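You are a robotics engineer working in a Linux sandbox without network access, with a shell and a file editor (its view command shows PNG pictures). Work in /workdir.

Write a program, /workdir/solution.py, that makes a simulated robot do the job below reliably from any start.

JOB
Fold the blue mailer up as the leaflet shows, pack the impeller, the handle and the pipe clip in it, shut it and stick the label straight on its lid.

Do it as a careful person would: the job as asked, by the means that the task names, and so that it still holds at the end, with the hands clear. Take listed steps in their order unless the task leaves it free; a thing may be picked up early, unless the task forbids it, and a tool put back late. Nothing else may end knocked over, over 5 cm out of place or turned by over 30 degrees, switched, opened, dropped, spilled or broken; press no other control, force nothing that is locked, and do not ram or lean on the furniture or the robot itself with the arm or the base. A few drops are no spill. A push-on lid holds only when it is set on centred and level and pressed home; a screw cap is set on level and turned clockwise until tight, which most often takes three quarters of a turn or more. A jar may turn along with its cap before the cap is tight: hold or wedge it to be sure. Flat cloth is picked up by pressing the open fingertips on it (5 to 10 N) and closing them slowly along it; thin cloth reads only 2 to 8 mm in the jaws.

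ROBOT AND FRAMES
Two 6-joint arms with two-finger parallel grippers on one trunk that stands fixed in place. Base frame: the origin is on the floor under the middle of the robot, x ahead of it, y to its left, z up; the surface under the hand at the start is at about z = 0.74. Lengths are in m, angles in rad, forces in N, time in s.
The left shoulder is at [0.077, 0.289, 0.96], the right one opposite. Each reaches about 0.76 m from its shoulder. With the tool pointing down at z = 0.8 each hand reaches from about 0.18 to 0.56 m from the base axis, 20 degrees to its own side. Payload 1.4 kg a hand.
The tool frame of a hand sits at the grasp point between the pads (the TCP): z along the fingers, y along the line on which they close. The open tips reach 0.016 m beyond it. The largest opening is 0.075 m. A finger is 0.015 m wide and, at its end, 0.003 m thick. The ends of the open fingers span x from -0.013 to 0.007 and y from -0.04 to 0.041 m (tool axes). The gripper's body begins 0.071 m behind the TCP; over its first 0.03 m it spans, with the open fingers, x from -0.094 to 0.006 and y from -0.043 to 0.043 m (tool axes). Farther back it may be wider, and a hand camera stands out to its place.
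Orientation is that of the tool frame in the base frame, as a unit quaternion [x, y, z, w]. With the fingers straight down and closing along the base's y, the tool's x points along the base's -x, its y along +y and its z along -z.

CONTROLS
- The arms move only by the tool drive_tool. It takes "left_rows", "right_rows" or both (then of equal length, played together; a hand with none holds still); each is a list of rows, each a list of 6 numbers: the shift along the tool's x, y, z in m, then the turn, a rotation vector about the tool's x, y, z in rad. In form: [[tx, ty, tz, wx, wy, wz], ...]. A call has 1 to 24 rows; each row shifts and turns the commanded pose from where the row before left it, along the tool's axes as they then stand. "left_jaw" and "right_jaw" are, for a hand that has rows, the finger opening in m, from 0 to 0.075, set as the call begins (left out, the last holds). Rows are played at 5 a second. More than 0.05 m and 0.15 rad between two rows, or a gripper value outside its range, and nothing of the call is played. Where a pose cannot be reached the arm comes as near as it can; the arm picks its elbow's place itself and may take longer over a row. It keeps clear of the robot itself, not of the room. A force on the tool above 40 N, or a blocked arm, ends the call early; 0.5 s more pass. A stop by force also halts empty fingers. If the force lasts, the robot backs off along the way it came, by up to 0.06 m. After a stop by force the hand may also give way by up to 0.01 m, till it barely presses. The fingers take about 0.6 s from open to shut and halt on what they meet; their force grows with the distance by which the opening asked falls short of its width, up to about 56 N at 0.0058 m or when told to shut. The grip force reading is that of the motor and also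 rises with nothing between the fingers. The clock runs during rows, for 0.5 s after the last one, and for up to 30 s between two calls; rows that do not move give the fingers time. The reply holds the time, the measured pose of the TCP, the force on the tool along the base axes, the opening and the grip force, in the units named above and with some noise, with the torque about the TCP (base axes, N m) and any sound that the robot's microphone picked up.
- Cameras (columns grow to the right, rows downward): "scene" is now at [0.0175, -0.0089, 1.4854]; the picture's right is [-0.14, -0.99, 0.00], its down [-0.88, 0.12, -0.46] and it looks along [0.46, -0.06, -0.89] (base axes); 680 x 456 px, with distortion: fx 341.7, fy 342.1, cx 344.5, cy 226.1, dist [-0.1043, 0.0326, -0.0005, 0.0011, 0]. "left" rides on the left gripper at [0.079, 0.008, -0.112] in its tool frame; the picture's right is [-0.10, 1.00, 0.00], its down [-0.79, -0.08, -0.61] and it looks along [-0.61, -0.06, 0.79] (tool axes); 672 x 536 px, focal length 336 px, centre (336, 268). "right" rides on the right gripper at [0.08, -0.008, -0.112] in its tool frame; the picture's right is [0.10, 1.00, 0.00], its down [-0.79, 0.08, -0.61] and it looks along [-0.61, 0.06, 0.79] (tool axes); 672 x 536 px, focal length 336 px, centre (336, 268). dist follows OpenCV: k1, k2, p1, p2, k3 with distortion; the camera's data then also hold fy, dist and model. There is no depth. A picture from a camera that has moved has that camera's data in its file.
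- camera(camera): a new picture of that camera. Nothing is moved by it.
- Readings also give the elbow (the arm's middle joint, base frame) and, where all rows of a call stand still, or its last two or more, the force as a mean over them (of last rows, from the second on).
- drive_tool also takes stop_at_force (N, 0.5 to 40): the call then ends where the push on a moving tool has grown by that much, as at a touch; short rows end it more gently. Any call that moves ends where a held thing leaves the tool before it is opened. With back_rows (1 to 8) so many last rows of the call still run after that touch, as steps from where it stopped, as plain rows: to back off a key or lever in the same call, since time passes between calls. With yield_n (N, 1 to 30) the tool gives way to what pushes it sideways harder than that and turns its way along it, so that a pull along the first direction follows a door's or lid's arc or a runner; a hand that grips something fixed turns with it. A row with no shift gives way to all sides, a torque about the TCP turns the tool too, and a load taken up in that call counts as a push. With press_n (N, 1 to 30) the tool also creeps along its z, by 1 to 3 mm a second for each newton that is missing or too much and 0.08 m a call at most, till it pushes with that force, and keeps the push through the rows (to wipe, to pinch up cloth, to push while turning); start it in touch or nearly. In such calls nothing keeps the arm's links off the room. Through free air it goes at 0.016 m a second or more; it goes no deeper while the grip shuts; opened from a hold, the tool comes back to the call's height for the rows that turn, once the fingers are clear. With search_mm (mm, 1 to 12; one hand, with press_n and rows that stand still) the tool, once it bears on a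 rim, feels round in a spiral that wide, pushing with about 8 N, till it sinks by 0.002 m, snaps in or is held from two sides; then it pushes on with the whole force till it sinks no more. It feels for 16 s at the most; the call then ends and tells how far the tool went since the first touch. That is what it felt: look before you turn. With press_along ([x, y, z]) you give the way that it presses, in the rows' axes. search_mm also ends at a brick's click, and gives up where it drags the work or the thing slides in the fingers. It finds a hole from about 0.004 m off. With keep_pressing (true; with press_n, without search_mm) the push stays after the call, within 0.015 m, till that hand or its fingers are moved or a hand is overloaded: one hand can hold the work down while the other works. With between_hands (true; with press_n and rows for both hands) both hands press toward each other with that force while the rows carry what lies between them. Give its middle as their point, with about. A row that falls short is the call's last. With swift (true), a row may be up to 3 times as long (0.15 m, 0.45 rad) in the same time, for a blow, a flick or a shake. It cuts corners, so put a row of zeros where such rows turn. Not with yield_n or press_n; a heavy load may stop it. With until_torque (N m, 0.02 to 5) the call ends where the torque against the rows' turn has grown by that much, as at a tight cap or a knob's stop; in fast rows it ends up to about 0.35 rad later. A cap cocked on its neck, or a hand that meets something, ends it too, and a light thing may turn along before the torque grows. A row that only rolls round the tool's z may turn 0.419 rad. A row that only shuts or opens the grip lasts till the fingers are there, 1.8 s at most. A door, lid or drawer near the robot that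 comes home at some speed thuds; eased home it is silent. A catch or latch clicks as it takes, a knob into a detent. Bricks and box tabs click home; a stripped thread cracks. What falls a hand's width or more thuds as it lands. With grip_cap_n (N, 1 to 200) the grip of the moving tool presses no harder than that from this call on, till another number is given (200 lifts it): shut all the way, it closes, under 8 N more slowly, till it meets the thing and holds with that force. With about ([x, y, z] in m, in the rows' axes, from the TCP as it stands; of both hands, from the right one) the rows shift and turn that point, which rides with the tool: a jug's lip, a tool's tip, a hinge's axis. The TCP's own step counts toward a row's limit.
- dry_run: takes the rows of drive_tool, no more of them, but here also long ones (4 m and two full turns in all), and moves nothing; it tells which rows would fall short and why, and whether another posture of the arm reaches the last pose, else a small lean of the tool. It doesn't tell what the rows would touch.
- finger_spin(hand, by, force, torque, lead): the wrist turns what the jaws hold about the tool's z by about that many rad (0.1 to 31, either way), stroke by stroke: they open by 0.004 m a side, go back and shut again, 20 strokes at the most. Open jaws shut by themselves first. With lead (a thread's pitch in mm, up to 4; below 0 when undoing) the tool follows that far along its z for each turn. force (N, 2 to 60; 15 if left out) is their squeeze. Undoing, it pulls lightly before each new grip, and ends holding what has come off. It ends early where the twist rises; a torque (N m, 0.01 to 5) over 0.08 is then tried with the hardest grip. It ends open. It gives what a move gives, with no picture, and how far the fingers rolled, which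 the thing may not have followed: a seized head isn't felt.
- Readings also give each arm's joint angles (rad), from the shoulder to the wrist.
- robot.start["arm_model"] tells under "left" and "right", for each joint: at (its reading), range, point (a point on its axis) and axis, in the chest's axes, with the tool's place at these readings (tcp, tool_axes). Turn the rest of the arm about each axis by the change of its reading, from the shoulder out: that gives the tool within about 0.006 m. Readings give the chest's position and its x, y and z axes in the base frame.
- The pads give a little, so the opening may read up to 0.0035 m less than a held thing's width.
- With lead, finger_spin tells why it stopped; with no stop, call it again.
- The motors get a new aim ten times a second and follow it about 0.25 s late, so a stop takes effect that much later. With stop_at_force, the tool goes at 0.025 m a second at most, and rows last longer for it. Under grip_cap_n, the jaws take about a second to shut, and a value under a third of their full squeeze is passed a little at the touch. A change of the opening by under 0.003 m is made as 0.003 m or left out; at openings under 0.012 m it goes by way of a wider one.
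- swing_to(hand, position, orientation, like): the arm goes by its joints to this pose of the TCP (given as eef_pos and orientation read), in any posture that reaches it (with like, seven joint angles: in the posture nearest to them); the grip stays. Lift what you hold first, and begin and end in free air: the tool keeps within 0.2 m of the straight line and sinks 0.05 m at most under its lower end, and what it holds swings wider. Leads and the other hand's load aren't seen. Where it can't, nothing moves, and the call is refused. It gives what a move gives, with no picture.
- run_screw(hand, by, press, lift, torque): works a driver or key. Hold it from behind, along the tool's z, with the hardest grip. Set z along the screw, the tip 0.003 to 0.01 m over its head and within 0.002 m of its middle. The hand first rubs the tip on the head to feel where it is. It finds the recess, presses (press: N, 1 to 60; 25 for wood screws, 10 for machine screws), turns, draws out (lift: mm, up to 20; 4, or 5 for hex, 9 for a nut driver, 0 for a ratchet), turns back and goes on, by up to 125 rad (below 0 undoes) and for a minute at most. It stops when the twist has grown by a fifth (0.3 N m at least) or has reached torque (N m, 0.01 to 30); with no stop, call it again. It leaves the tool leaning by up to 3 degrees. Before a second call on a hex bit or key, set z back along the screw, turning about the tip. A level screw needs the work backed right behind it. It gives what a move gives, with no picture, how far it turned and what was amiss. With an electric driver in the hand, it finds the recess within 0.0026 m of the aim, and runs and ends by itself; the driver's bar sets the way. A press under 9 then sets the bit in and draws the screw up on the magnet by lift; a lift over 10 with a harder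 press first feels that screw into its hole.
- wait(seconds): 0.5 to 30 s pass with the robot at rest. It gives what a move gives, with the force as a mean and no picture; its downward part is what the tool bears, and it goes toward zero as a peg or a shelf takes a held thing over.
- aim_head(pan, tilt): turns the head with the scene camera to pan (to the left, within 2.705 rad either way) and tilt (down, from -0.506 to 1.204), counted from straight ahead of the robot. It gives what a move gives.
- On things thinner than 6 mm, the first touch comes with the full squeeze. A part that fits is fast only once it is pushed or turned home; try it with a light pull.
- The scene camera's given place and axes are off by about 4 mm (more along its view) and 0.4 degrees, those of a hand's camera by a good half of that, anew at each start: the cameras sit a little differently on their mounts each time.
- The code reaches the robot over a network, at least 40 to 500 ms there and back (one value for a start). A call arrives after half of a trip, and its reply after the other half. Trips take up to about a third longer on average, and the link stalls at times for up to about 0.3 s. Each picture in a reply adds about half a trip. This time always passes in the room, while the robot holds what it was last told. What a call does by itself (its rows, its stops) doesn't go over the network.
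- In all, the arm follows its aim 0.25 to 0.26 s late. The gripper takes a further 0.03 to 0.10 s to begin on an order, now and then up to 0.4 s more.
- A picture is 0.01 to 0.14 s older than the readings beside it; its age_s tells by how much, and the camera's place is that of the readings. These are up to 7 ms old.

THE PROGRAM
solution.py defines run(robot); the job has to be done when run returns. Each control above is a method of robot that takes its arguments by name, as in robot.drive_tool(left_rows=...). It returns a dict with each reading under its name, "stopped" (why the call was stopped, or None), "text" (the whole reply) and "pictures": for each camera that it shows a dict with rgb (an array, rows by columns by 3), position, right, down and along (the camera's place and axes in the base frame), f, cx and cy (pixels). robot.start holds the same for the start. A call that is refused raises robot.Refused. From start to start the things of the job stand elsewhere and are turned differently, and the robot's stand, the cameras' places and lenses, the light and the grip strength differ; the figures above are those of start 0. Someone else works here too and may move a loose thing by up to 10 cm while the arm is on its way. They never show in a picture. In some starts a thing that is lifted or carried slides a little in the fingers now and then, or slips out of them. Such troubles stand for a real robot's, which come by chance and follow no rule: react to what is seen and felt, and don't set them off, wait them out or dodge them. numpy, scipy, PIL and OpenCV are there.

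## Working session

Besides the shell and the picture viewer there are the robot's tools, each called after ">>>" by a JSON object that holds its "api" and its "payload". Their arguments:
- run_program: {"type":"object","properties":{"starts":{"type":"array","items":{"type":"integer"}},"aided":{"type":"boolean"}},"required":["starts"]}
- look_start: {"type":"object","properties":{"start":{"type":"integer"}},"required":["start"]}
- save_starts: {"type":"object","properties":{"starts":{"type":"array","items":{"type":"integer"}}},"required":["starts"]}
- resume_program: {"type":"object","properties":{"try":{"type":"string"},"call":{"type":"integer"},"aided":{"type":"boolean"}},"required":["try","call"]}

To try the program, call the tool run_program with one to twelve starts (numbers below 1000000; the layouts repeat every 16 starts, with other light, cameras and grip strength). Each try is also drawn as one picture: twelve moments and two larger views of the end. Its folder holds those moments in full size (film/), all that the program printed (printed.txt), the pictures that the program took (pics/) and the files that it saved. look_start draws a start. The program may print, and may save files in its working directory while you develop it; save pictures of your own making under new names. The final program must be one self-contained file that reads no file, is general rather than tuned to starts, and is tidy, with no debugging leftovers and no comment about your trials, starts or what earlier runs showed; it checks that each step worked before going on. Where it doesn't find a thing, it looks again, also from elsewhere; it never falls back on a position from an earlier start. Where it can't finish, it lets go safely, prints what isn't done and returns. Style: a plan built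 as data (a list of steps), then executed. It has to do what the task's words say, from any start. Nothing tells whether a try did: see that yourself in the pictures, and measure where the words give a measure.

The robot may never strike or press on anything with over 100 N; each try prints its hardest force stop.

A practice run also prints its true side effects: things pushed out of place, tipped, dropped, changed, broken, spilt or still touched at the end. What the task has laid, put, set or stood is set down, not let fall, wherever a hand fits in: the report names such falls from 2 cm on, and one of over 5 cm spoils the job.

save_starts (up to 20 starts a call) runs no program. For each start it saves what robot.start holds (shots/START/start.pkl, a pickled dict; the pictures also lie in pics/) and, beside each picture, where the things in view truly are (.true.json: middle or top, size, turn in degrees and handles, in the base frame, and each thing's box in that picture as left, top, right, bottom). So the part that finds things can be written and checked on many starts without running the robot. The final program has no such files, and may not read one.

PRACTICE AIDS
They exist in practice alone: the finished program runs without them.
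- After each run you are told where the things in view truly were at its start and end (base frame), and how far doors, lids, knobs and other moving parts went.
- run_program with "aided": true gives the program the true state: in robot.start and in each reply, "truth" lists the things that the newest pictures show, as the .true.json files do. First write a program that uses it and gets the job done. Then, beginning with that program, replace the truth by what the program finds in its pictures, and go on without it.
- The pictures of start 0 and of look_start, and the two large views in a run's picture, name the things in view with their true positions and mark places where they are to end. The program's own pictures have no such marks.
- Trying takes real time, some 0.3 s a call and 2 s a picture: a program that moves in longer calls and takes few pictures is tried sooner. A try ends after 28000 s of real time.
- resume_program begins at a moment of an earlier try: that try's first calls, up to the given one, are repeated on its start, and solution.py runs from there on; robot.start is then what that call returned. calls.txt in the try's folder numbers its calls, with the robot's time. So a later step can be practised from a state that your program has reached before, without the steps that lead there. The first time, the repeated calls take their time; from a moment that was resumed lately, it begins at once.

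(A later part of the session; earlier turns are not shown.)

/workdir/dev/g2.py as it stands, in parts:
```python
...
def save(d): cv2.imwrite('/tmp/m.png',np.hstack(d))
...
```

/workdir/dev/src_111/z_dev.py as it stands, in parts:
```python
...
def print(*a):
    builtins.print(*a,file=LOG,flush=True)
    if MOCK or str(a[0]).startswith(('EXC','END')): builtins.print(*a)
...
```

>>> {"api": "run_program", "payload": {"starts": [201,202,203,204,205,206,207,208,209,210,211,212], "aided": false}}

```text
start 201: the program ran to its end; ended at 1521 s after 738 calls; force stops 0; side effects: none; picture: runs/112_start201/film.png
truly, at the start (base frame, m): blue mailer middle [0.331, 0.04, 0.741], turned -94.0 degrees; impeller middle [0.332, 0.407, 0.748], turned 144.0 degrees; blue mailer inside top [0.335, 0.039, 0.743], turned -94.0 degrees; handle middle [0.434, 0.305, 0.748], turned 166.0 degrees; pipe clip middle [0.331, 0.327, 0.748], turned -89.0 degrees; label middle [0.4, -0.236, 0.815], turned -110.0 degrees; blue mailer left inner wall middle [0.345, 0.236, 0.741], turned to 0.0 degrees (shut 90.0, open 0.0); blue mailer left wall top middle [0.343, 0.199, 0.741], turned to 0.0 degrees (shut 90.0, open 0.0); blue mailer left front ear middle [0.25, 0.156, 0.741], turned to -0.0 degrees (shut 90.0, open 0.0); blue mailer left outer wall middle [0.34, 0.162, 0.741], turned to -0.0 degrees (shut 90.0, open 0.0); label feeder middle [0.435, -0.249, 0.777], turned -110.0 degrees; blue mailer left back ear middle [0.428, 0.143, 0.741], turned to 0.0 degrees (shut 90.0, open 0.0); blue mailer right inner wall middle [0.317, -0.156, 0.741], turned to 0.0 degrees (shut 90.0, open 0.0); blue mailer front wall middle [0.241, 0.046, 0.741], turned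 to 0.0 degrees (shut 90.0, open 0.0); blue mailer right wall top middle [0.319, -0.12, 0.741], turned to 0.0 degrees (shut 90.0, open 0.0); blue mailer left lid wing middle [0.517, 0.129, 0.741], turned to 0.0 degrees (shut 90.0, open 0.0)
truly, at the end (base frame, m): label middle [0.385, 0.074, 0.81], turned -64.0 degrees; blue mailer left wall top middle [0.336, 0.171, 0.809], turned to 91.8 degrees (shut 90.0, open 0.0); label feeder middle [0.435, -0.249, 0.777], turned -110.0 degrees; blue mailer left outer wall middle [0.335, 0.174, 0.776], turned to 89.6 degrees (shut 90.0, open 0.0); blue mailer left inner wall middle [0.338, 0.168, 0.776], turned to 87.6 degrees (shut 90.0, open 0.0); blue mailer lid middle [0.375, 0.095, 0.808], turned to 90.6 degrees (shut 90.0, open 0.0); blue mailer back wall middle [0.425, 0.12, 0.776], turned to 90.9 degrees (shut 90.0, open 0.0)
truly, parts that move: blue mailer left inner wall turns from 90 (shut) to 0 (open) degrees: 0 at the start, 0 to 109.8 on the way, 87.6 at the end; blue mailer left wall top turns from 90 (shut) to 0 (open) degrees: 0 at the start, 0 to 96 on the way, 91.8 at the end; blue mailer left front ear turns from 90 (shut) to 0 (open) degrees: -0 at the start, -0 to 142.8 on the way, 89.5 at the end; blue mailer left outer wall turns from 90 (shut) to 0 (open) degrees: -0 at the start, -0 to 90.4 on the way, 89.6 at the end; blue mailer left back ear turns from 90 (shut) to 0 (open) degrees: 0 at the start, -21.2 to 138.1 on the way, 89.5 at the end; blue mailer right inner wall turns from 90 (shut) to 0 (open) degrees: 0 at the start, 0 to 111 on the way, 88.5 at the end; blue mailer front wall turns from 90 (shut) to 0 (open) degrees: 0 at the start, 0 to 97 on the way, 89.4 at the end; blue mailer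 right wall top turns from 90 (shut) to 0 (open) degrees: 0 at the start, -0.1 to 99.7 on the way, 90.9 at the end
The mailer is folded, packed, shut and labelled.

start 202: the program ran to its end; ended at 1699 s after 889 calls; force stops 0; side effects: none; picture: runs/112_start202/film.png
truly, at the start (base frame, m): blue mailer middle [0.331, -0.155, 0.741], turned -114.0 degrees; impeller middle [0.284, 0.184, 0.748], turned 34.0 degrees; blue mailer inside top [0.335, -0.157, 0.743], turned -114.0 degrees; handle middle [0.396, 0.206, 0.748], turned 20.0 degrees; pipe clip middle [0.441, 0.113, 0.748], turned -170.0 degrees; label middle [0.483, -0.459, 0.815], turned -53.0 degrees; blue mailer back wall middle [0.414, -0.192, 0.741], turned to -0.0 degrees (shut 90.0, open 0.0); blue mailer left front ear middle [0.294, -0.019, 0.741], turned to -0.0 degrees (shut 90.0, open 0.0); blue mailer right outer wall middle [0.282, -0.267, 0.741], turned to -0.0 degrees (shut 90.0, open 0.0); blue mailer right back ear middle [0.368, -0.292, 0.741], turned to 0.0 degrees (shut 90.0, open 0.0); blue mailer front wall middle [0.248, -0.119, 0.741], turned to 0.0 degrees (shut 90.0, open 0.0); blue mailer right wall top middle [0.266, -0.301, 0.741], turned to 0.0 degrees (shut 90.0, open 0.0); blue mailer right front ear middle [0.205, -0.22, 0.741], turned to -0.0 degrees (shut 90.0, open 0.0); blue mailer left inner wall middle [0.41, 0.025, 0.741], turned to 0.0 degrees (shut 90.0, open 0.0); blue mailer left wall top middle [0.396, -0.009, 0.741], turned to 0.0 degrees (shut 90.0, open 0.0); blue mailer left outer wall middle [0.38, -0.043, 0.741], turned to -0.0 degrees (shut 90.0, open 0.0)
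truly, at the end (base frame, m): label middle [0.396, -0.001, 0.809], turned -62.0 degrees; label feeder middle [0.513, -0.436, 0.777], turned -53.0 degrees; blue mailer left wall top middle [0.349, 0.093, 0.809], turned to 91.0 degrees (shut 90.0, open 0.0); blue mailer left outer wall middle [0.348, 0.095, 0.776], turned to 89.6 degrees (shut 90.0, open 0.0); blue mailer left lid wing middle [0.355, 0.085, 0.782], turned to 92.7 degrees (shut 90.0, open 0.0)
truly, parts that move: blue mailer back wall turns from 90 (shut) to 0 (open) degrees: -0 at the start, -0 to 146.2 on the way, 90.9 at the end; blue mailer left front ear turns from 90 (shut) to 0 (open) degrees: -0 at the start, -0 to 143.4 on the way, 89.5 at the end; blue mailer right outer wall turns from 90 (shut) to 0 (open) degrees: -0 at the start, -0 to 90.4 on the way, 89.6 at the end; blue mailer right back ear turns from 90 (shut) to 0 (open) degrees: 0 at the start, -23.3 to 161.7 on the way, 90 at the end; blue mailer front wall turns from 90 (shut) to 0 (open) degrees: 0 at the start, 0 to 96 on the way, 89.4 at the end; blue mailer right wall top turns from 90 (shut) to 0 (open) degrees: 0 at the start, -0.1 to 99.3 on the way, 91.2 at the end; blue mailer right front ear turns from 90 (shut) to 0 (open) degrees: -0 at the start, -0 to 143.8 on the way, 89.5 at the end; blue mailer left inner wall turns from 90 (shut) to 0 (open) degrees: 0 at the start, 0 to 106.3 on the way, 88.4 at the end
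Trouble in laying the label on the lid: the mailer has been moved.
The mailer is folded, packed, shut and labelled.

start 203: the program ran to its end; ended at 1597 s after 762 calls; force stops 0; side effects: none; picture: runs/112_start203/film.png
truly, at the start (base frame, m): blue mailer middle [0.256, 0.042, 0.741], turned -98.0 degrees; impeller middle [0.341, 0.363, 0.748], turned -130.0 degrees; blue mailer inside top [0.26, 0.042, 0.743], turned -98.0 degrees; handle middle [0.527, 0.298, 0.748], turned 97.0 degrees; pipe clip middle [0.423, 0.427, 0.748], turned 170.0 degrees; label middle [0.232, -0.3, 0.815], turned -119.0 degrees; label feeder middle [0.264, -0.319, 0.777], turned -119.0 degrees; blue mailer left inner wall middle [0.283, 0.237, 0.741], turned to 0.0 degrees (shut 90.0, open 0.0); blue mailer left wall top middle [0.278, 0.201, 0.741], turned to 0.0 degrees (shut 90.0, open 0.0); blue mailer right inner wall middle [0.228, -0.152, 0.741], turned to 0.0 degrees (shut 90.0, open 0.0); blue mailer left outer wall middle [0.273, 0.164, 0.741], turned to -0.0 degrees (shut 90.0, open 0.0); blue mailer right wall top middle [0.234, -0.116, 0.741], turned to 0.0 degrees (shut 90.0, open 0.0); blue mailer left back ear middle [0.359, 0.139, 0.741], turned to 0.0 degrees (shut 90.0, open 0.0); blue mailer left front ear middle [0.183, 0.164, 0.741], turned to -0.0 degrees (shut 90.0, open 0.0); blue mailer right back ear middle [0.329, -0.079, 0.741], turned to 0.0 degrees (shut 90.0, open 0.0); blue mailer right outer wall middle [0.239, -0.079, 0.741], turned to -0.0 degrees (shut 90.0, open 0.0)
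truly, at the end (base frame, m): label middle [0.402, 0.031, 0.81], turned -60.0 degrees; label feeder middle [0.264, -0.319, 0.777], turned -119.0 degrees; blue mailer left wall top middle [0.347, 0.124, 0.81], turned to 89.1 degrees (shut 90.0, open 0.0); blue mailer left outer wall middle [0.345, 0.127, 0.776], turned to 89.6 degrees (shut 90.0, open 0.0); blue mailer left lid wing middle [0.353, 0.117, 0.783], turned to 90.8 degrees (shut 90.0, open 0.0)
truly, parts that move: blue mailer left inner wall turns from 90 (shut) to 0 (open) degrees: 0 at the start, 0 to 110.7 on the way, 90.3 at the end; blue mailer left wall top turns from 90 (shut) to 0 (open) degrees: 0 at the start, -0.1 to 92.3 on the way, 89.1 at the end; blue mailer right inner wall turns from 90 (shut) to 0 (open) degrees: 0 at the start, 0 to 107.1 on the way, 88.8 at the end; blue mailer left outer wall turns from 90 (shut) to 0 (open) degrees: -0 at the start, -0 to 90.4 on the way, 89.6 at the end; blue mailer right wall top turns from 90 (shut) to 0 (open) degrees: 0 at the start, -0.1 to 99.7 on the way, 90.6 at the end; blue mailer left back ear turns from 90 (shut) to 0 (open) degrees: 0 at the start, -13.4 to 139.4 on the way, 89.9 at the end; blue mailer left front ear turns from 90 (shut) to 0 (open) degrees: -0 at the start, -0 to 140.8 on the way, 89.5 at the end; blue mailer right back ear turns from 90 (shut) to 0 (open) degrees: 0 at the start, -13.4 to 151.2 on the way, 89.9 at the end
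The mailer is folded, packed, shut and labelled.

start 204: the program ran to its end; ended at 1605 s after 839 calls; force stops 0; side effects: none; picture: runs/112_start204/film.png
truly, at the start (base frame, m): blue mailer middle [0.272, 0.047, 0.741], turned -117.0 degrees; impeller middle [0.475, 0.272, 0.748], turned 91.0 degrees; blue mailer inside top [0.276, 0.045, 0.743], turned -117.0 degrees; handle middle [0.223, 0.278, 0.748], turned -165.0 degrees; pipe clip middle [0.334, 0.328, 0.748], turned -176.0 degrees; label middle [0.42, -0.373, 0.815], turned -98.0 degrees; blue mailer right outer wall middle [0.217, -0.062, 0.741], turned to -0.0 degrees (shut 90.0, open 0.0); blue mailer right back ear middle [0.302, -0.091, 0.741], turned to 0.0 degrees (shut 90.0, open 0.0); blue mailer back wall middle [0.353, 0.006, 0.741], turned to -0.0 degrees (shut 90.0, open 0.0); blue mailer right wall top middle [0.2, -0.096, 0.741], turned to 0.0 degrees (shut 90.0, open 0.0); blue mailer front wall middle [0.192, 0.088, 0.741], turned to 0.0 degrees (shut 90.0, open 0.0); blue mailer right inner wall middle [0.184, -0.128, 0.741], turned to 0.0 degrees (shut 90.0, open 0.0); blue mailer right lid wing middle [0.386, -0.125, 0.741], turned to 0.0 degrees (shut 90.0, open 0.0); blue mailer lid middle [0.433, -0.034, 0.741], turned to -0.0 degrees (shut 90.0, open 0.0); blue mailer left back ear middle [0.402, 0.105, 0.741], turned to 0.0 degrees (shut 90.0, open 0.0); blue mailer left outer wall middle [0.328, 0.157, 0.741], turned to -0.0 degrees (shut 90.0, open 0.0)
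truly, at the end (base frame, m): label middle [0.381, -0.009, 0.809], turned -64.0 degrees; label feeder middle [0.457, -0.379, 0.777], turned -98.0 degrees; blue mailer left wall top middle [0.337, 0.085, 0.809], turned to 91.2 degrees (shut 90.0, open 0.0); blue mailer left outer wall middle [0.335, 0.088, 0.776], turned to 89.6 degrees (shut 90.0, open 0.0); blue mailer left lid wing middle [0.342, 0.078, 0.782], turned to 91.9 degrees (shut 90.0, open 0.0)
truly, parts that move: blue mailer right outer wall turns from 90 (shut) to 0 (open) degrees: -0 at the start, -0 to 90.4 on the way, 89.6 at the end; blue mailer right back ear turns from 90 (shut) to 0 (open) degrees: 0 at the start, -27.8 to 147.3 on the way, 90 at the end; blue mailer back wall turns from 90 (shut) to 0 (open) degrees: -0 at the start, -0 to 148.3 on the way, 91 at the end; blue mailer right wall top turns from 90 (shut) to 0 (open) degrees: 0 at the start, -0.1 to 99.8 on the way, 91.1 at the end; blue mailer front wall turns from 90 (shut) to 0 (open) degrees: 0 at the start, 0 to 96.8 on the way, 89.4 at the end; blue mailer right inner wall turns from 90 (shut) to 0 (open) degrees: 0 at the start, 0 to 105.4 on the way, 88.3 at the end; blue mailer right lid wing turns from 90 (shut) to 0 (open) degrees: 0 at the start, 0 to 153.5 on the way, 90.7 at the end; blue mailer lid turns from 90 (shut) to 0 (open) degrees: -0 at the start, -3.4 to 91.5 on the way, 91.5 at the end
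The mailer is folded, packed, shut and labelled.

start 205: the program ran to its end; ended at 1744 s after 778 calls; force stops 0; side effects: none; picture: runs/112_start205/film.png
truly, at the start (base frame, m): blue mailer middle [0.436, -0.102, 0.741], turned -61.0 degrees; impeller middle [0.325, 0.299, 0.748], turned 6.0 degrees; blue mailer inside top [0.44, -0.1, 0.743], turned -61.0 degrees; handle middle [0.377, 0.19, 0.748], turned 14.0 degrees; pipe clip middle [0.589, 0.167, 0.748], turned -139.0 degrees; label middle [0.536, -0.405, 0.815], turned -83.0 degrees; blue mailer front wall middle [0.357, -0.145, 0.741], turned to 0.0 degrees (shut 90.0, open 0.0); blue mailer right front ear middle [0.412, -0.241, 0.741], turned to -0.0 degrees (shut 90.0, open 0.0); blue mailer left front ear middle [0.305, -0.049, 0.741], turned to -0.0 degrees (shut 90.0, open 0.0); blue mailer right outer wall middle [0.496, -0.209, 0.741], turned to -0.0 degrees (shut 90.0, open 0.0); blue mailer left outer wall middle [0.377, 0.005, 0.741], turned to -0.0 degrees (shut 90.0, open 0.0); blue mailer right wall top middle [0.514, -0.241, 0.741], turned to 0.0 degrees (shut 90.0, open 0.0); blue mailer back wall middle [0.515, -0.058, 0.741], turned to -0.0 degrees (shut 90.0, open 0.0); blue mailer left wall top middle [0.358, 0.038, 0.741], turned to 0.0 degrees (shut 90.0, open 0.0); blue mailer right inner wall middle [0.532, -0.273, 0.741], turned to 0.0 degrees (shut 90.0, open 0.0); blue mailer right back ear middle [0.568, -0.154, 0.741], turned to 0.0 degrees (shut 90.0, open 0.0)
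truly, at the end (base frame, m): label middle [0.393, -0.006, 0.809], turned -66.0 degrees; blue mailer left wall top middle [0.351, 0.089, 0.809], turned to 90.9 degrees (shut 90.0, open 0.0); label feeder middle [0.573, -0.4, 0.777], turned -83.0 degrees; blue mailer left outer wall middle [0.349, 0.092, 0.776], turned to 89.6 degrees (shut 90.0, open 0.0); blue mailer left lid wing middle [0.355, 0.082, 0.782], turned to 90.1 degrees (shut 90.0, open 0.0)
truly, parts that move: blue mailer front wall turns from 90 (shut) to 0 (open) degrees: 0 at the start, 0 to 97.5 on the way, 89.4 at the end; blue mailer right front ear turns from 90 (shut) to 0 (open) degrees: -0 at the start, -0 to 144.5 on the way, 89.5 at the end; blue mailer left front ear turns from 90 (shut) to 0 (open) degrees: -0 at the start, -0 to 146.7 on the way, 89.5 at the end; blue mailer right outer wall turns from 90 (shut) to 0 (open) degrees: -0 at the start, -0 to 90.4 on the way, 89.6 at the end; blue mailer left outer wall turns from 90 (shut) to 0 (open) degrees: -0 at the start, -0 to 90.4 on the way, 89.6 at the end; blue mailer right wall top turns from 90 (shut) to 0 (open) degrees: 0 at the start, -0.1 to 99.5 on the way, 90.9 at the end; blue mailer back wall turns from 90 (shut) to 0 (open) degrees: -0 at the start, -0 to 144 on the way, 90.9 at the end; blue mailer left wall top turns from 90 (shut) to 0 (open) degrees: 0 at the start, -0.1 to 95.4 on the way, 90.9 at the end
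The mailer is folded, packed, shut and labelled.

start 206: the program ran to its end; ended at 1641 s after 817 calls; force stops 0; side effects: none; picture: runs/112_start206/film.png
truly, at the start (base frame, m): blue mailer middle [0.254, -0.045, 0.741], turned -88.0 degrees; impeller middle [0.457, 0.253, 0.748], turned 74.0 degrees; blue mailer inside top [0.258, -0.045, 0.743], turned -88.0 degrees; handle middle [0.56, 0.296, 0.748], turned -159.0 degrees; pipe clip middle [0.363, 0.233, 0.748], turned -2.0 degrees; label middle [0.432, -0.377, 0.815], turned -82.0 degrees; blue mailer back wall middle [0.345, -0.042, 0.741], turned to -0.0 degrees (shut 90.0, open 0.0); blue mailer right back ear middle [0.346, -0.153, 0.741], turned to 0.0 degrees (shut 90.0, open 0.0); blue mailer left inner wall middle [0.248, 0.151, 0.741], turned to 0.0 degrees (shut 90.0, open 0.0); blue mailer right outer wall middle [0.258, -0.168, 0.741], turned to -0.0 degrees (shut 90.0, open 0.0); blue mailer left back ear middle [0.34, 0.068, 0.741], turned to 0.0 degrees (shut 90.0, open 0.0); blue mailer left wall top middle [0.249, 0.115, 0.741], turned to 0.0 degrees (shut 90.0, open 0.0); blue mailer lid middle [0.433, -0.04, 0.741], turned to -0.0 degrees (shut 90.0, open 0.0); blue mailer right lid wing middle [0.436, -0.142, 0.741], turned to 0.0 degrees (shut 90.0, open 0.0); blue mailer right wall top middle [0.259, -0.205, 0.741], turned to 0.0 degrees (shut 90.0, open 0.0); blue mailer left outer wall middle [0.25, 0.077, 0.741], turned to -0.0 degrees (shut 90.0, open 0.0)
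truly, at the end (base frame, m): label middle [0.374, 0.009, 0.81], turned -63.0 degrees; label feeder middle [0.469, -0.371, 0.777], turned -82.0 degrees; blue mailer left wall top middle [0.326, 0.1, 0.809], turned to 91.8 degrees (shut 90.0, open 0.0); blue mailer left outer wall middle [0.325, 0.103, 0.776], turned to 89.6 degrees (shut 90.0, open 0.0); blue mailer left lid wing middle [0.331, 0.093, 0.783], turned to 90.4 degrees (shut 90.0, open 0.0)
truly, parts that move: blue mailer back wall turns from 90 (shut) to 0 (open) degrees: -0 at the start, -0 to 151.4 on the way, 90.9 at the end; blue mailer right back ear turns from 90 (shut) to 0 (open) degrees: 0 at the start, -41.4 to 154 on the way, 90 at the end; blue mailer left inner wall turns from 90 (shut) to 0 (open) degrees: 0 at the start, 0 to 110.5 on the way, 87.6 at the end; blue mailer right outer wall turns from 90 (shut) to 0 (open) degrees: -0 at the start, -0 to 90.4 on the way, 89.6 at the end; blue mailer left back ear turns from 90 (shut) to 0 (open) degrees: 0 at the start, -41.4 to 140.7 on the way, 89.5 at the end; blue mailer left wall top turns from 90 (shut) to 0 (open) degrees: 0 at the start, -0.1 to 99.4 on the way, 91.8 at the end; blue mailer lid turns from 90 (shut) to 0 (open) degrees: -0 at the start, -3 to 91.5 on the way, 90.6 at the end; blue mailer right lid wing turns from 90 (shut) to 0 (open) degrees: 0 at the start, 0 to 158.4 on the way, 93.6 at the end
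The mailer is folded, packed, shut and labelled.

start 207: the program ran to its end; ended at 2097 s after 968 calls; force stops 0; side effects: none; picture: runs/112_start207/film.png
truly, at the start (base frame, m): blue mailer middle [0.582, -0.053, 0.741], turned 98.0 degrees; impeller middle [0.429, 0.315, 0.748], turned 42.0 degrees; blue mailer inside top [0.578, -0.053, 0.743], turned 98.0 degrees; handle middle [0.537, 0.282, 0.748], turned -20.0 degrees; pipe clip middle [0.353, 0.228, 0.748], turned -85.0 degrees; label middle [0.389, -0.295, 0.815], turned -82.0 degrees; blue mailer right lid wing middle [0.389, 0.022, 0.741], turned to 0.0 degrees (shut 90.0, open 0.0); blue mailer tuck flap middle [0.32, -0.091, 0.741], turned to -0.0 degrees (shut 90.0, open 0.0); blue mailer right back ear middle [0.477, 0.043, 0.741], turned to 0.0 degrees (shut 90.0, open 0.0); blue mailer right inner wall middle [0.553, 0.142, 0.741], turned to 0.0 degrees (shut 90.0, open 0.0); blue mailer lid middle [0.404, -0.079, 0.741], turned to -0.0 degrees (shut 90.0, open 0.0); blue mailer right wall top middle [0.558, 0.105, 0.741], turned to 0.0 degrees (shut 90.0, open 0.0); blue mailer right outer wall middle [0.564, 0.068, 0.741], turned to -0.0 degrees (shut 90.0, open 0.0); blue mailer left lid wing middle [0.419, -0.18, 0.741], turned to 0.0 degrees (shut 90.0, open 0.0); blue mailer back wall middle [0.492, -0.066, 0.741], turned to -0.0 degrees (shut 90.0, open 0.0); label feeder middle [0.426, -0.289, 0.777], turned -82.0 degrees
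truly, at the end (base frame, m): label middle [0.386, 0.033, 0.809], turned -71.0 degrees; label feeder middle [0.426, -0.289, 0.777], turned -82.0 degrees; blue mailer left wall top middle [0.346, 0.133, 0.809], turned to 91.4 degrees (shut 90.0, open 0.0); blue mailer left outer wall middle [0.344, 0.136, 0.776], turned to 89.6 degrees (shut 90.0, open 0.0); blue mailer left lid wing middle [0.35, 0.126, 0.782], turned to 89.1 degrees (shut 90.0, open 0.0); blue mailer left inner wall middle [0.347, 0.13, 0.776], turned to 88.0 degrees (shut 90.0, open 0.0)
truly, parts that move: blue mailer right lid wing turns from 90 (shut) to 0 (open) degrees: 0 at the start, 0 to 149 on the way, 89.1 at the end; blue mailer tuck flap turns from 90 (shut) to 0 (open) degrees: -0 at the start, -0.5 to 130.9 on the way, 88.2 at the end; blue mailer right back ear turns from 90 (shut) to 0 (open) degrees: 0 at the start, -18.1 to 150.5 on the way, 89.8 at the end; blue mailer right inner wall turns from 90 (shut) to 0 (open) degrees: 0 at the start, 0 to 107.5 on the way, 90.1 at the end; blue mailer lid turns from 90 (shut) to 0 (open) degrees: -0 at the start, -6.3 to 91.5 on the way, 91.5 at the end; blue mailer right wall top turns from 90 (shut) to 0 (open) degrees: 0 at the start, -0.1 to 99.7 on the way, 89.3 at the end; blue mailer right outer wall turns from 90 (shut) to 0 (open) degrees: -0 at the start, -0.1 to 90.4 on the way, 89.6 at the end; blue mailer left lid wing turns from 90 (shut) to 0 (open) degrees: 0 at the start, 0 to 149.9 on the way, 89.1 at the end
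The mailer is folded, packed, shut and labelled.

start 208: the program ran to its end; ended at 1910 s after 851 calls; force stops 0; side effects: none; picture: runs/112_start208/film.png
truly, at the start (base frame, m): blue mailer middle [0.395, -0.12, 0.741], turned -68.0 degrees; impeller middle [0.401, 0.254, 0.748], turned -122.0 degrees; blue mailer inside top [0.399, -0.118, 0.743], turned -68.0 degrees; handle middle [0.273, 0.15, 0.748], turned -152.0 degrees; pipe clip middle [0.431, 0.106, 0.748], turned 1.0 degrees; label middle [0.517, -0.489, 0.815], turned -67.0 degrees; blue mailer right front ear middle [0.354, -0.256, 0.741], turned to -0.0 degrees (shut 90.0, open 0.0); blue mailer front wall middle [0.312, -0.154, 0.741], turned to 0.0 degrees (shut 90.0, open 0.0); blue mailer right outer wall middle [0.441, -0.233, 0.741], turned to -0.0 degrees (shut 90.0, open 0.0); blue mailer right wall top middle [0.455, -0.268, 0.741], turned to 0.0 degrees (shut 90.0, open 0.0); blue mailer right inner wall middle [0.469, -0.302, 0.741], turned to 0.0 degrees (shut 90.0, open 0.0); blue mailer left front ear middle [0.271, -0.052, 0.741], turned to -0.0 degrees (shut 90.0, open 0.0); blue mailer right back ear middle [0.519, -0.188, 0.741], turned to 0.0 degrees (shut 90.0, open 0.0); blue mailer back wall middle [0.479, -0.086, 0.741], turned to -0.0 degrees (shut 90.0, open 0.0); blue mailer left outer wall middle [0.349, -0.006, 0.741], turned to -0.0 degrees (shut 90.0, open 0.0); blue mailer left wall top middle [0.335, 0.028, 0.741], turned to 0.0 degrees (shut 90.0, open 0.0)
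truly, at the end (base frame, m): label middle [0.388, 0.005, 0.81], turned -62.0 degrees; label feeder middle [0.551, -0.474, 0.777], turned -67.0 degrees; blue mailer left wall top middle [0.342, 0.097, 0.809], turned to 92.4 degrees (shut 90.0, open 0.0); blue mailer left outer wall middle [0.34, 0.1, 0.776], turned to 89.6 degrees (shut 90.0, open 0.0); blue mailer left lid wing middle [0.347, 0.089, 0.783], turned to 93.8 degrees (shut 90.0, open 0.0)
truly, parts that move: blue mailer right front ear turns from 90 (shut) to 0 (open) degrees: -0 at the start, -0 to 139.7 on the way, 89.5 at the end; blue mailer front wall turns from 90 (shut) to 0 (open) degrees: 0 at the start, 0 to 97.7 on the way, 89.4 at the end; blue mailer right outer wall turns from 90 (shut) to 0 (open) degrees: -0 at the start, -0 to 90.4 on the way, 89.6 at the end; blue mailer right wall top turns from 90 (shut) to 0 (open) degrees: 0 at the start, -0.1 to 99.8 on the way, 91.2 at the end; blue mailer right inner wall turns from 90 (shut) to 0 (open) degrees: 0 at the start, 0 to 107.3 on the way, 88.2 at the end; blue mailer left front ear turns from 90 (shut) to 0 (open) degrees: -0 at the start, -0 to 146.8 on the way, 89.5 at the end; blue mailer right back ear turns from 90 (shut) to 0 (open) degrees: 0 at the start, -25.9 to 145 on the way, 90 at the end; blue mailer back wall turns from 90 (shut) to 0 (open) degrees: -0 at the start, -0 to 147 on the way, 90.9 at the end
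The mailer is folded, packed, shut and labelled.

start 209: the program ran to its end; ended at 1864 s after 859 calls; force stops 0; side effects: none; picture: runs/112_start209/film.png
truly, at the start (base frame, m): blue mailer middle [0.305, -0.021, 0.741], turned -112.0 degrees; impeller middle [0.258, 0.278, 0.748], turned -168.0 degrees; blue mailer inside top [0.309, -0.023, 0.743], turned -112.0 degrees; handle middle [0.361, 0.253, 0.748], turned 154.0 degrees; pipe clip middle [0.545, 0.149, 0.748], turned -111.0 degrees; label middle [0.518, -0.318, 0.815], turned -99.0 degrees; blue mailer left inner wall middle [0.38, 0.161, 0.741], turned to 0.0 degrees (shut 90.0, open 0.0); blue mailer left wall top middle [0.366, 0.127, 0.741], turned to 0.0 degrees (shut 90.0, open 0.0); blue mailer left outer wall middle [0.352, 0.092, 0.741], turned to -0.0 degrees (shut 90.0, open 0.0); blue mailer left front ear middle [0.265, 0.114, 0.741], turned to -0.0 degrees (shut 90.0, open 0.0); blue mailer right outer wall middle [0.259, -0.135, 0.741], turned to -0.0 degrees (shut 90.0, open 0.0); blue mailer right front ear middle [0.181, -0.089, 0.741], turned to -0.0 degrees (shut 90.0, open 0.0); blue mailer front wall middle [0.222, 0.013, 0.741], turned to 0.0 degrees (shut 90.0, open 0.0); blue mailer right wall top middle [0.245, -0.169, 0.741], turned to 0.0 degrees (shut 90.0, open 0.0); blue mailer left back ear middle [0.43, 0.047, 0.741], turned to 0.0 degrees (shut 90.0, open 0.0); blue mailer right back ear middle [0.346, -0.157, 0.741], turned to 0.0 degrees (shut 90.0, open 0.0)
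truly, at the end (base frame, m): label middle [0.371, 0.001, 0.81], turned -65.0 degrees; blue mailer left wall top middle [0.323, 0.096, 0.809], turned to 92.1 degrees (shut 90.0, open 0.0); label feeder middle [0.555, -0.324, 0.777], turned -99.0 degrees; blue mailer left outer wall middle [0.322, 0.099, 0.776], turned to 89.6 degrees (shut 90.0, open 0.0); blue mailer left lid wing middle [0.329, 0.088, 0.783], turned to 92.6 degrees (shut 90.0, open 0.0)
truly, parts that move: blue mailer left inner wall turns from 90 (shut) to 0 (open) degrees: 0 at the start, 0 to 110.4 on the way, 87.3 at the end; blue mailer left wall top turns from 90 (shut) to 0 (open) degrees: 0 at the start, -0.1 to 99.6 on the way, 92.1 at the end; blue mailer left outer wall turns from 90 (shut) to 0 (open) degrees: -0 at the start, -1.6 to 90.4 on the way, 89.6 at the end; blue mailer left front ear turns from 90 (shut) to 0 (open) degrees: -0 at the start, -0 to 141.4 on the way, 89.5 at the end; blue mailer right outer wall turns from 90 (shut) to 0 (open) degrees: -0 at the start, -0 to 90.4 on the way, 89.6 at the end; blue mailer right front ear turns from 90 (shut) to 0 (open) degrees: -0 at the start, -0 to 146.7 on the way, 89.5 at the end; blue mailer front wall turns from 90 (shut) to 0 (open) degrees: 0 at the start, 0 to 96.5 on the way, 89.4 at the end; blue mailer right wall top turns from 90 (shut) to 0 (open) degrees: 0 at the start, -0.1 to 99.8 on the way, 89.6 at the end
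The mailer is folded, packed, shut and labelled.

start 210: the program ran to its end; ended at 1916 s after 830 calls; force stops 0; side effects: none; picture: runs/112_start210/film.png
truly, at the start (base frame, m): blue mailer middle [0.491, -0.005, 0.741], turned -152.0 degrees; impeller middle [0.389, 0.212, 0.748], turned 159.0 degrees; blue mailer inside top [0.493, -0.008, 0.743], turned -152.0 degrees; handle middle [0.272, 0.103, 0.748], turned 155.0 degrees; pipe clip middle [0.468, 0.338, 0.748], turned -101.0 degrees; label middle [0.272, -0.371, 0.815], turned -97.0 degrees; blue mailer right front ear middle [0.352, 0.022, 0.741], turned to -0.0 degrees (shut 90.0, open 0.0); blue mailer front wall middle [0.449, 0.075, 0.741], turned to 0.0 degrees (shut 90.0, open 0.0); blue mailer right inner wall middle [0.318, -0.097, 0.741], turned to 0.0 degrees (shut 90.0, open 0.0); blue mailer right wall top middle [0.35, -0.08, 0.741], turned to 0.0 degrees (shut 90.0, open 0.0); blue mailer right outer wall middle [0.383, -0.062, 0.741], turned to -0.0 degrees (shut 90.0, open 0.0); blue mailer left front ear middle [0.547, 0.126, 0.741], turned to -0.0 degrees (shut 90.0, open 0.0); blue mailer right back ear middle [0.436, -0.135, 0.741], turned to 0.0 degrees (shut 90.0, open 0.0); blue mailer left outer wall middle [0.6, 0.053, 0.741], turned to -0.0 degrees (shut 90.0, open 0.0); label feeder middle [0.309, -0.376, 0.777], turned -97.0 degrees; blue mailer back wall middle [0.534, -0.085, 0.741], turned to -0.0 degrees (shut 90.0, open 0.0)
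truly, at the end (base frame, m): label middle [0.383, 0.001, 0.809], turned -64.0 degrees; label feeder middle [0.31, -0.376, 0.777], turned -97.0 degrees; blue mailer left wall top middle [0.336, 0.095, 0.809], turned to 92.6 degrees (shut 90.0, open 0.0); blue mailer left outer wall middle [0.335, 0.098, 0.776], turned to 89.6 degrees (shut 90.0, open 0.0); blue mailer left lid wing middle [0.342, 0.087, 0.782], turned to 92.7 degrees (shut 90.0, open 0.0)
truly, parts that move: blue mailer right front ear turns from 90 (shut) to 0 (open) degrees: -0 at the start, -0 to 143.4 on the way, 89.5 at the end; blue mailer front wall turns from 90 (shut) to 0 (open) degrees: 0 at the start, 0 to 97.6 on the way, 89.4 at the end; blue mailer right inner wall turns from 90 (shut) to 0 (open) degrees: 0 at the start, 0 to 107.6 on the way, 88.8 at the end; blue mailer right wall top turns from 90 (shut) to 0 (open) degrees: 0 at the start, -0.1 to 99.5 on the way, 90.5 at the end; blue mailer right outer wall turns from 90 (shut) to 0 (open) degrees: -0 at the start, -0.1 to 90.4 on the way, 89.6 at the end; blue mailer left front ear turns from 90 (shut) to 0 (open) degrees: -0 at the start, -0 to 144.1 on the way, 89.5 at the end; blue mailer right back ear turns from 90 (shut) to 0 (open) degrees: 0 at the start, -19.6 to 154.6 on the way, 90 at the end; blue mailer left outer wall turns from 90 (shut) to 0 (open) degrees: -0 at the start, -0 to 90.4 on the way, 89.6 at the end
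Trouble in packing the handle: the handle isn't where it was.
The mailer is folded, packed, shut and labelled.

start 211: the program ran to its end; ended at 1948 s after 877 calls; force stops 0; side effects: none; picture: runs/112_start211/film.png
truly, at the start (base frame, m): blue mailer middle [0.396, -0.176, 0.741], turned -97.0 degrees; impeller middle [0.326, 0.134, 0.748], turned 138.0 degrees; blue mailer inside top [0.399, -0.176, 0.743], turned -97.0 degrees; handle middle [0.576, 0.087, 0.748], turned 37.0 degrees; pipe clip middle [0.463, 0.238, 0.748], turned 154.0 degrees; label middle [0.588, -0.528, 0.815], turned -54.0 degrees; blue mailer left inner wall middle [0.42, 0.019, 0.741], turned to 0.0 degrees (shut 90.0, open 0.0); blue mailer left wall top middle [0.416, -0.017, 0.741], turned to 0.0 degrees (shut 90.0, open 0.0); blue mailer left front ear middle [0.321, -0.055, 0.741], turned to -0.0 degrees (shut 90.0, open 0.0); blue mailer front wall middle [0.306, -0.164, 0.741], turned to 0.0 degrees (shut 90.0, open 0.0); blue mailer left outer wall middle [0.411, -0.054, 0.741], turned to -0.0 degrees (shut 90.0, open 0.0); blue mailer right front ear middle [0.293, -0.274, 0.741], turned to -0.0 degrees (shut 90.0, open 0.0); blue mailer right outer wall middle [0.38, -0.297, 0.741], turned to -0.0 degrees (shut 90.0, open 0.0); blue mailer right wall top middle [0.375, -0.334, 0.741], turned to 0.0 degrees (shut 90.0, open 0.0); blue mailer left back ear middle [0.498, -0.078, 0.741], turned to 0.0 degrees (shut 90.0, open 0.0); blue mailer back wall middle [0.485, -0.187, 0.741], turned to -0.0 degrees (shut 90.0, open 0.0)
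truly, at the end (base frame, m): label middle [0.392, 0.003, 0.81], turned -61.0 degrees; blue mailer left wall top middle [0.345, 0.094, 0.809], turned to 92.9 degrees (shut 90.0, open 0.0); blue mailer left outer wall middle [0.343, 0.097, 0.776], turned to 89.6 degrees (shut 90.0, open 0.0); label feeder middle [0.618, -0.506, 0.777], turned -54.0 degrees; blue mailer left lid wing middle [0.351, 0.086, 0.783], turned to 93.5 degrees (shut 90.0, open 0.0)
truly, parts that move: blue mailer left inner wall turns from 90 (shut) to 0 (open) degrees: 0 at the start, 0 to 108.2 on the way, 86.5 at the end; blue mailer left wall top turns from 90 (shut) to 0 (open) degrees: 0 at the start, -0.1 to 99.5 on the way, 92.9 at the end; blue mailer left front ear turns from 90 (shut) to 0 (open) degrees: -0 at the start, -0 to 140.3 on the way, 89.5 at the end; blue mailer front wall turns from 90 (shut) to 0 (open) degrees: 0 at the start, 0 to 98.2 on the way, 89.4 at the end; blue mailer left outer wall turns from 90 (shut) to 0 (open) degrees: -0 at the start, -0.5 to 90.4 on the way, 89.6 at the end; blue mailer right front ear turns from 90 (shut) to 0 (open) degrees: -0 at the start, -0 to 144.3 on the way, 89.5 at the end; blue mailer right outer wall turns from 90 (shut) to 0 (open) degrees: -0 at the start, -0 to 90.4 on the way, 89.6 at the end; blue mailer right wall top turns from 90 (shut) to 0 (open) degrees: 0 at the start, -0.1 to 99.6 on the way, 89.7 at the end
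The mailer is folded, packed, shut and labelled.

start 212: the program ran to its end; ended at 1712 s after 881 calls; force stops 0; side effects: none; picture: runs/112_start212/film.png
truly, at the start (base frame, m): blue mailer middle [0.387, -0.105, 0.741], turned -117.0 degrees; impeller middle [0.372, 0.144, 0.748], turned -23.0 degrees; blue mailer inside top [0.39, -0.107, 0.743], turned -117.0 degrees; handle middle [0.475, 0.181, 0.748], turned 29.0 degrees; pipe clip middle [0.334, 0.232, 0.748], turned 53.0 degrees; label middle [0.343, -0.389, 0.815], turned -93.0 degrees; blue mailer left front ear middle [0.357, 0.033, 0.741], turned to -0.0 degrees (shut 90.0, open 0.0); blue mailer right front ear middle [0.257, -0.163, 0.741], turned to -0.0 degrees (shut 90.0, open 0.0); blue mailer right outer wall middle [0.331, -0.214, 0.741], turned to -0.0 degrees (shut 90.0, open 0.0); blue mailer front wall middle [0.306, -0.064, 0.741], turned to 0.0 degrees (shut 90.0, open 0.0); blue mailer right wall top middle [0.314, -0.248, 0.741], turned to 0.0 degrees (shut 90.0, open 0.0); blue mailer right inner wall middle [0.298, -0.281, 0.741], turned to 0.0 degrees (shut 90.0, open 0.0); blue mailer left inner wall middle [0.476, 0.07, 0.741], turned to 0.0 degrees (shut 90.0, open 0.0); blue mailer left wall top middle [0.459, 0.037, 0.741], turned to 0.0 degrees (shut 90.0, open 0.0); blue mailer right back ear middle [0.416, -0.244, 0.741], turned to 0.0 degrees (shut 90.0, open 0.0); blue mailer left outer wall middle [0.442, 0.004, 0.741], turned to -0.0 degrees (shut 90.0, open 0.0)
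truly, at the end (base frame, m): label middle [0.387, 0.003, 0.81], turned -63.0 degrees; label feeder middle [0.381, -0.391, 0.777], turned -93.0 degrees; blue mailer left wall top middle [0.337, 0.098, 0.809], turned to 92.5 degrees (shut 90.0, open 0.0); blue mailer left outer wall middle [0.336, 0.101, 0.776], turned to 89.6 degrees (shut 90.0, open 0.0); blue mailer left lid wing middle [0.342, 0.091, 0.783], turned to 89.9 degrees (shut 90.0, open 0.0); blue mailer left inner wall middle [0.339, 0.094, 0.776], turned to 86.9 degrees (shut 90.0, open 0.0)
truly, parts that move: blue mailer left front ear turns from 90 (shut) to 0 (open) degrees: -0 at the start, -0 to 143.5 on the way, 89.5 at the end; blue mailer right front ear turns from 90 (shut) to 0 (open) degrees: -0 at the start, -0 to 144.2 on the way, 89.5 at the end; blue mailer right outer wall turns from 90 (shut) to 0 (open) degrees: -0 at the start, -0 to 90.4 on the way, 89.6 at the end; blue mailer front wall turns from 90 (shut) to 0 (open) degrees: 0 at the start, 0 to 97.5 on the way, 89.4 at the end; blue mailer right wall top turns from 90 (shut) to 0 (open) degrees: 0 at the start, -0.1 to 99.5 on the way, 90.6 at the end; blue mailer right inner wall turns from 90 (shut) to 0 (open) degrees: 0 at the start, 0 to 110.7 on the way, 88.8 at the end; blue mailer left inner wall turns from 90 (shut) to 0 (open) degrees: 0 at the start, 0 to 105.7 on the way, 86.9 at the end; blue mailer left wall top turns from 90 (shut) to 0 (open) degrees: 0 at the start, -0.1 to 99.3 on the way, 92.5 at the end
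The mailer is folded, packed, shut and labelled.
```

```bash
cd /workdir; ls runs/112_start201 runs/112_start201/film; ls runs/112_start201/pics | tail -5; python3 -c "
from PIL import Image
print(Image.open('runs/112_start201/film.png').size)"
```

```text
runs/112_start201:
calls.txt
film
film.png
pics
printed.txt
solution.py

runs/112_start201/film:
00_0s.png
01_43s.png
02_133s.png
03_252s.png
04_419s.png
05_538s.png
06_710s.png
07_899s.png
08_1100s.png
09_1227s.png
10_1405s.png
11_1521s.png
746_left.png
749_left.json
749_left.png
789_left.json
789_left.png
(1280, 1000)
```

View /workdir/runs/112_start202/film.png

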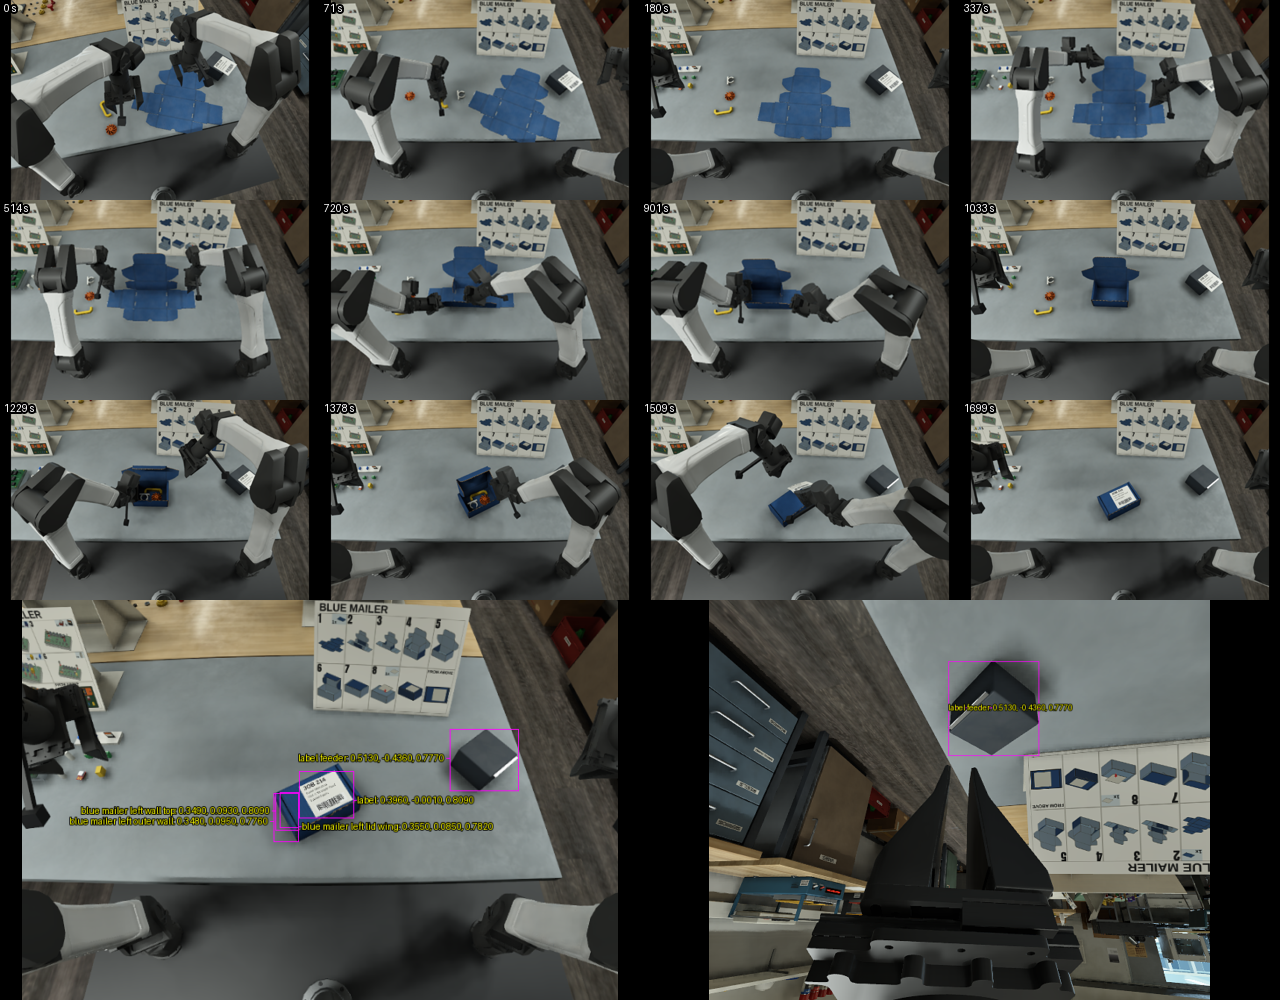

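```bash
cd /workdir; cat > /tmp/endm.py <<'E'
import sys,glob,re,json
from PIL import Image,ImageDraw
run=int(sys.argv[1]); ds=sorted(glob.glob(f'/workdir/runs/{run:03d}_start*'))
W,H=336,268
im=Image.new('RGB',(W*4,H*((len(ds)+3)//4))); im2=im.copy()
for i,d in enumerate(ds):
    fs=sorted(glob.glob(d+'/pics/*_left.png'),key=lambda f:int(re.findall(r'\d+',f)[-1]))
    a=Image.open(fs[-1]).resize((W,H),Image.LANCZOS); ImageDraw.Draw(a).text((4,4),d.split('start')[1],fill='red'); im.paste(a,(W*(i%4),H*(i//4)))
    fl=sorted(glob.glob(d+'/film/*.png')); 
    # the last film frame in which the box is open with the parts
    import numpy as np,cv2
    best=None
    for f in sorted(glob.glob(d+'/pics/*_left.png'),key=lambda f:int(re.findall(r'\d+',f)[-1])):
        rgb=np.array(Image.open(f).convert('RGB')); h,s,v=cv2.split(cv2.cvtColor(rgb,cv2.COLOR_RGB2HSV))
        y=((h>20)&(h<33)&(s>150)&(v>60))[:330].sum(); o=((h>3)&(h<16)&(s>150)&(v>50))[:330].sum(); b=((h>100)&(h<120)&(s>120))[:330].sum()
        if y>600 and o>600 and b>30000: best=f
    if best:
        a=Image.open(best).resize((W,H),Image.LANCZOS); ImageDraw.Draw(a).text((4,4),d.split('start')[1]+' '+best.split('/')[-1],fill='red'); im2.paste(a,(W*(i%4),H*(i//4)))
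im.save('/tmp/m.png'); im2.save('/tmp/m2.png')
E
python3 /tmp/endm.py 112
```

```text
(no output)
```

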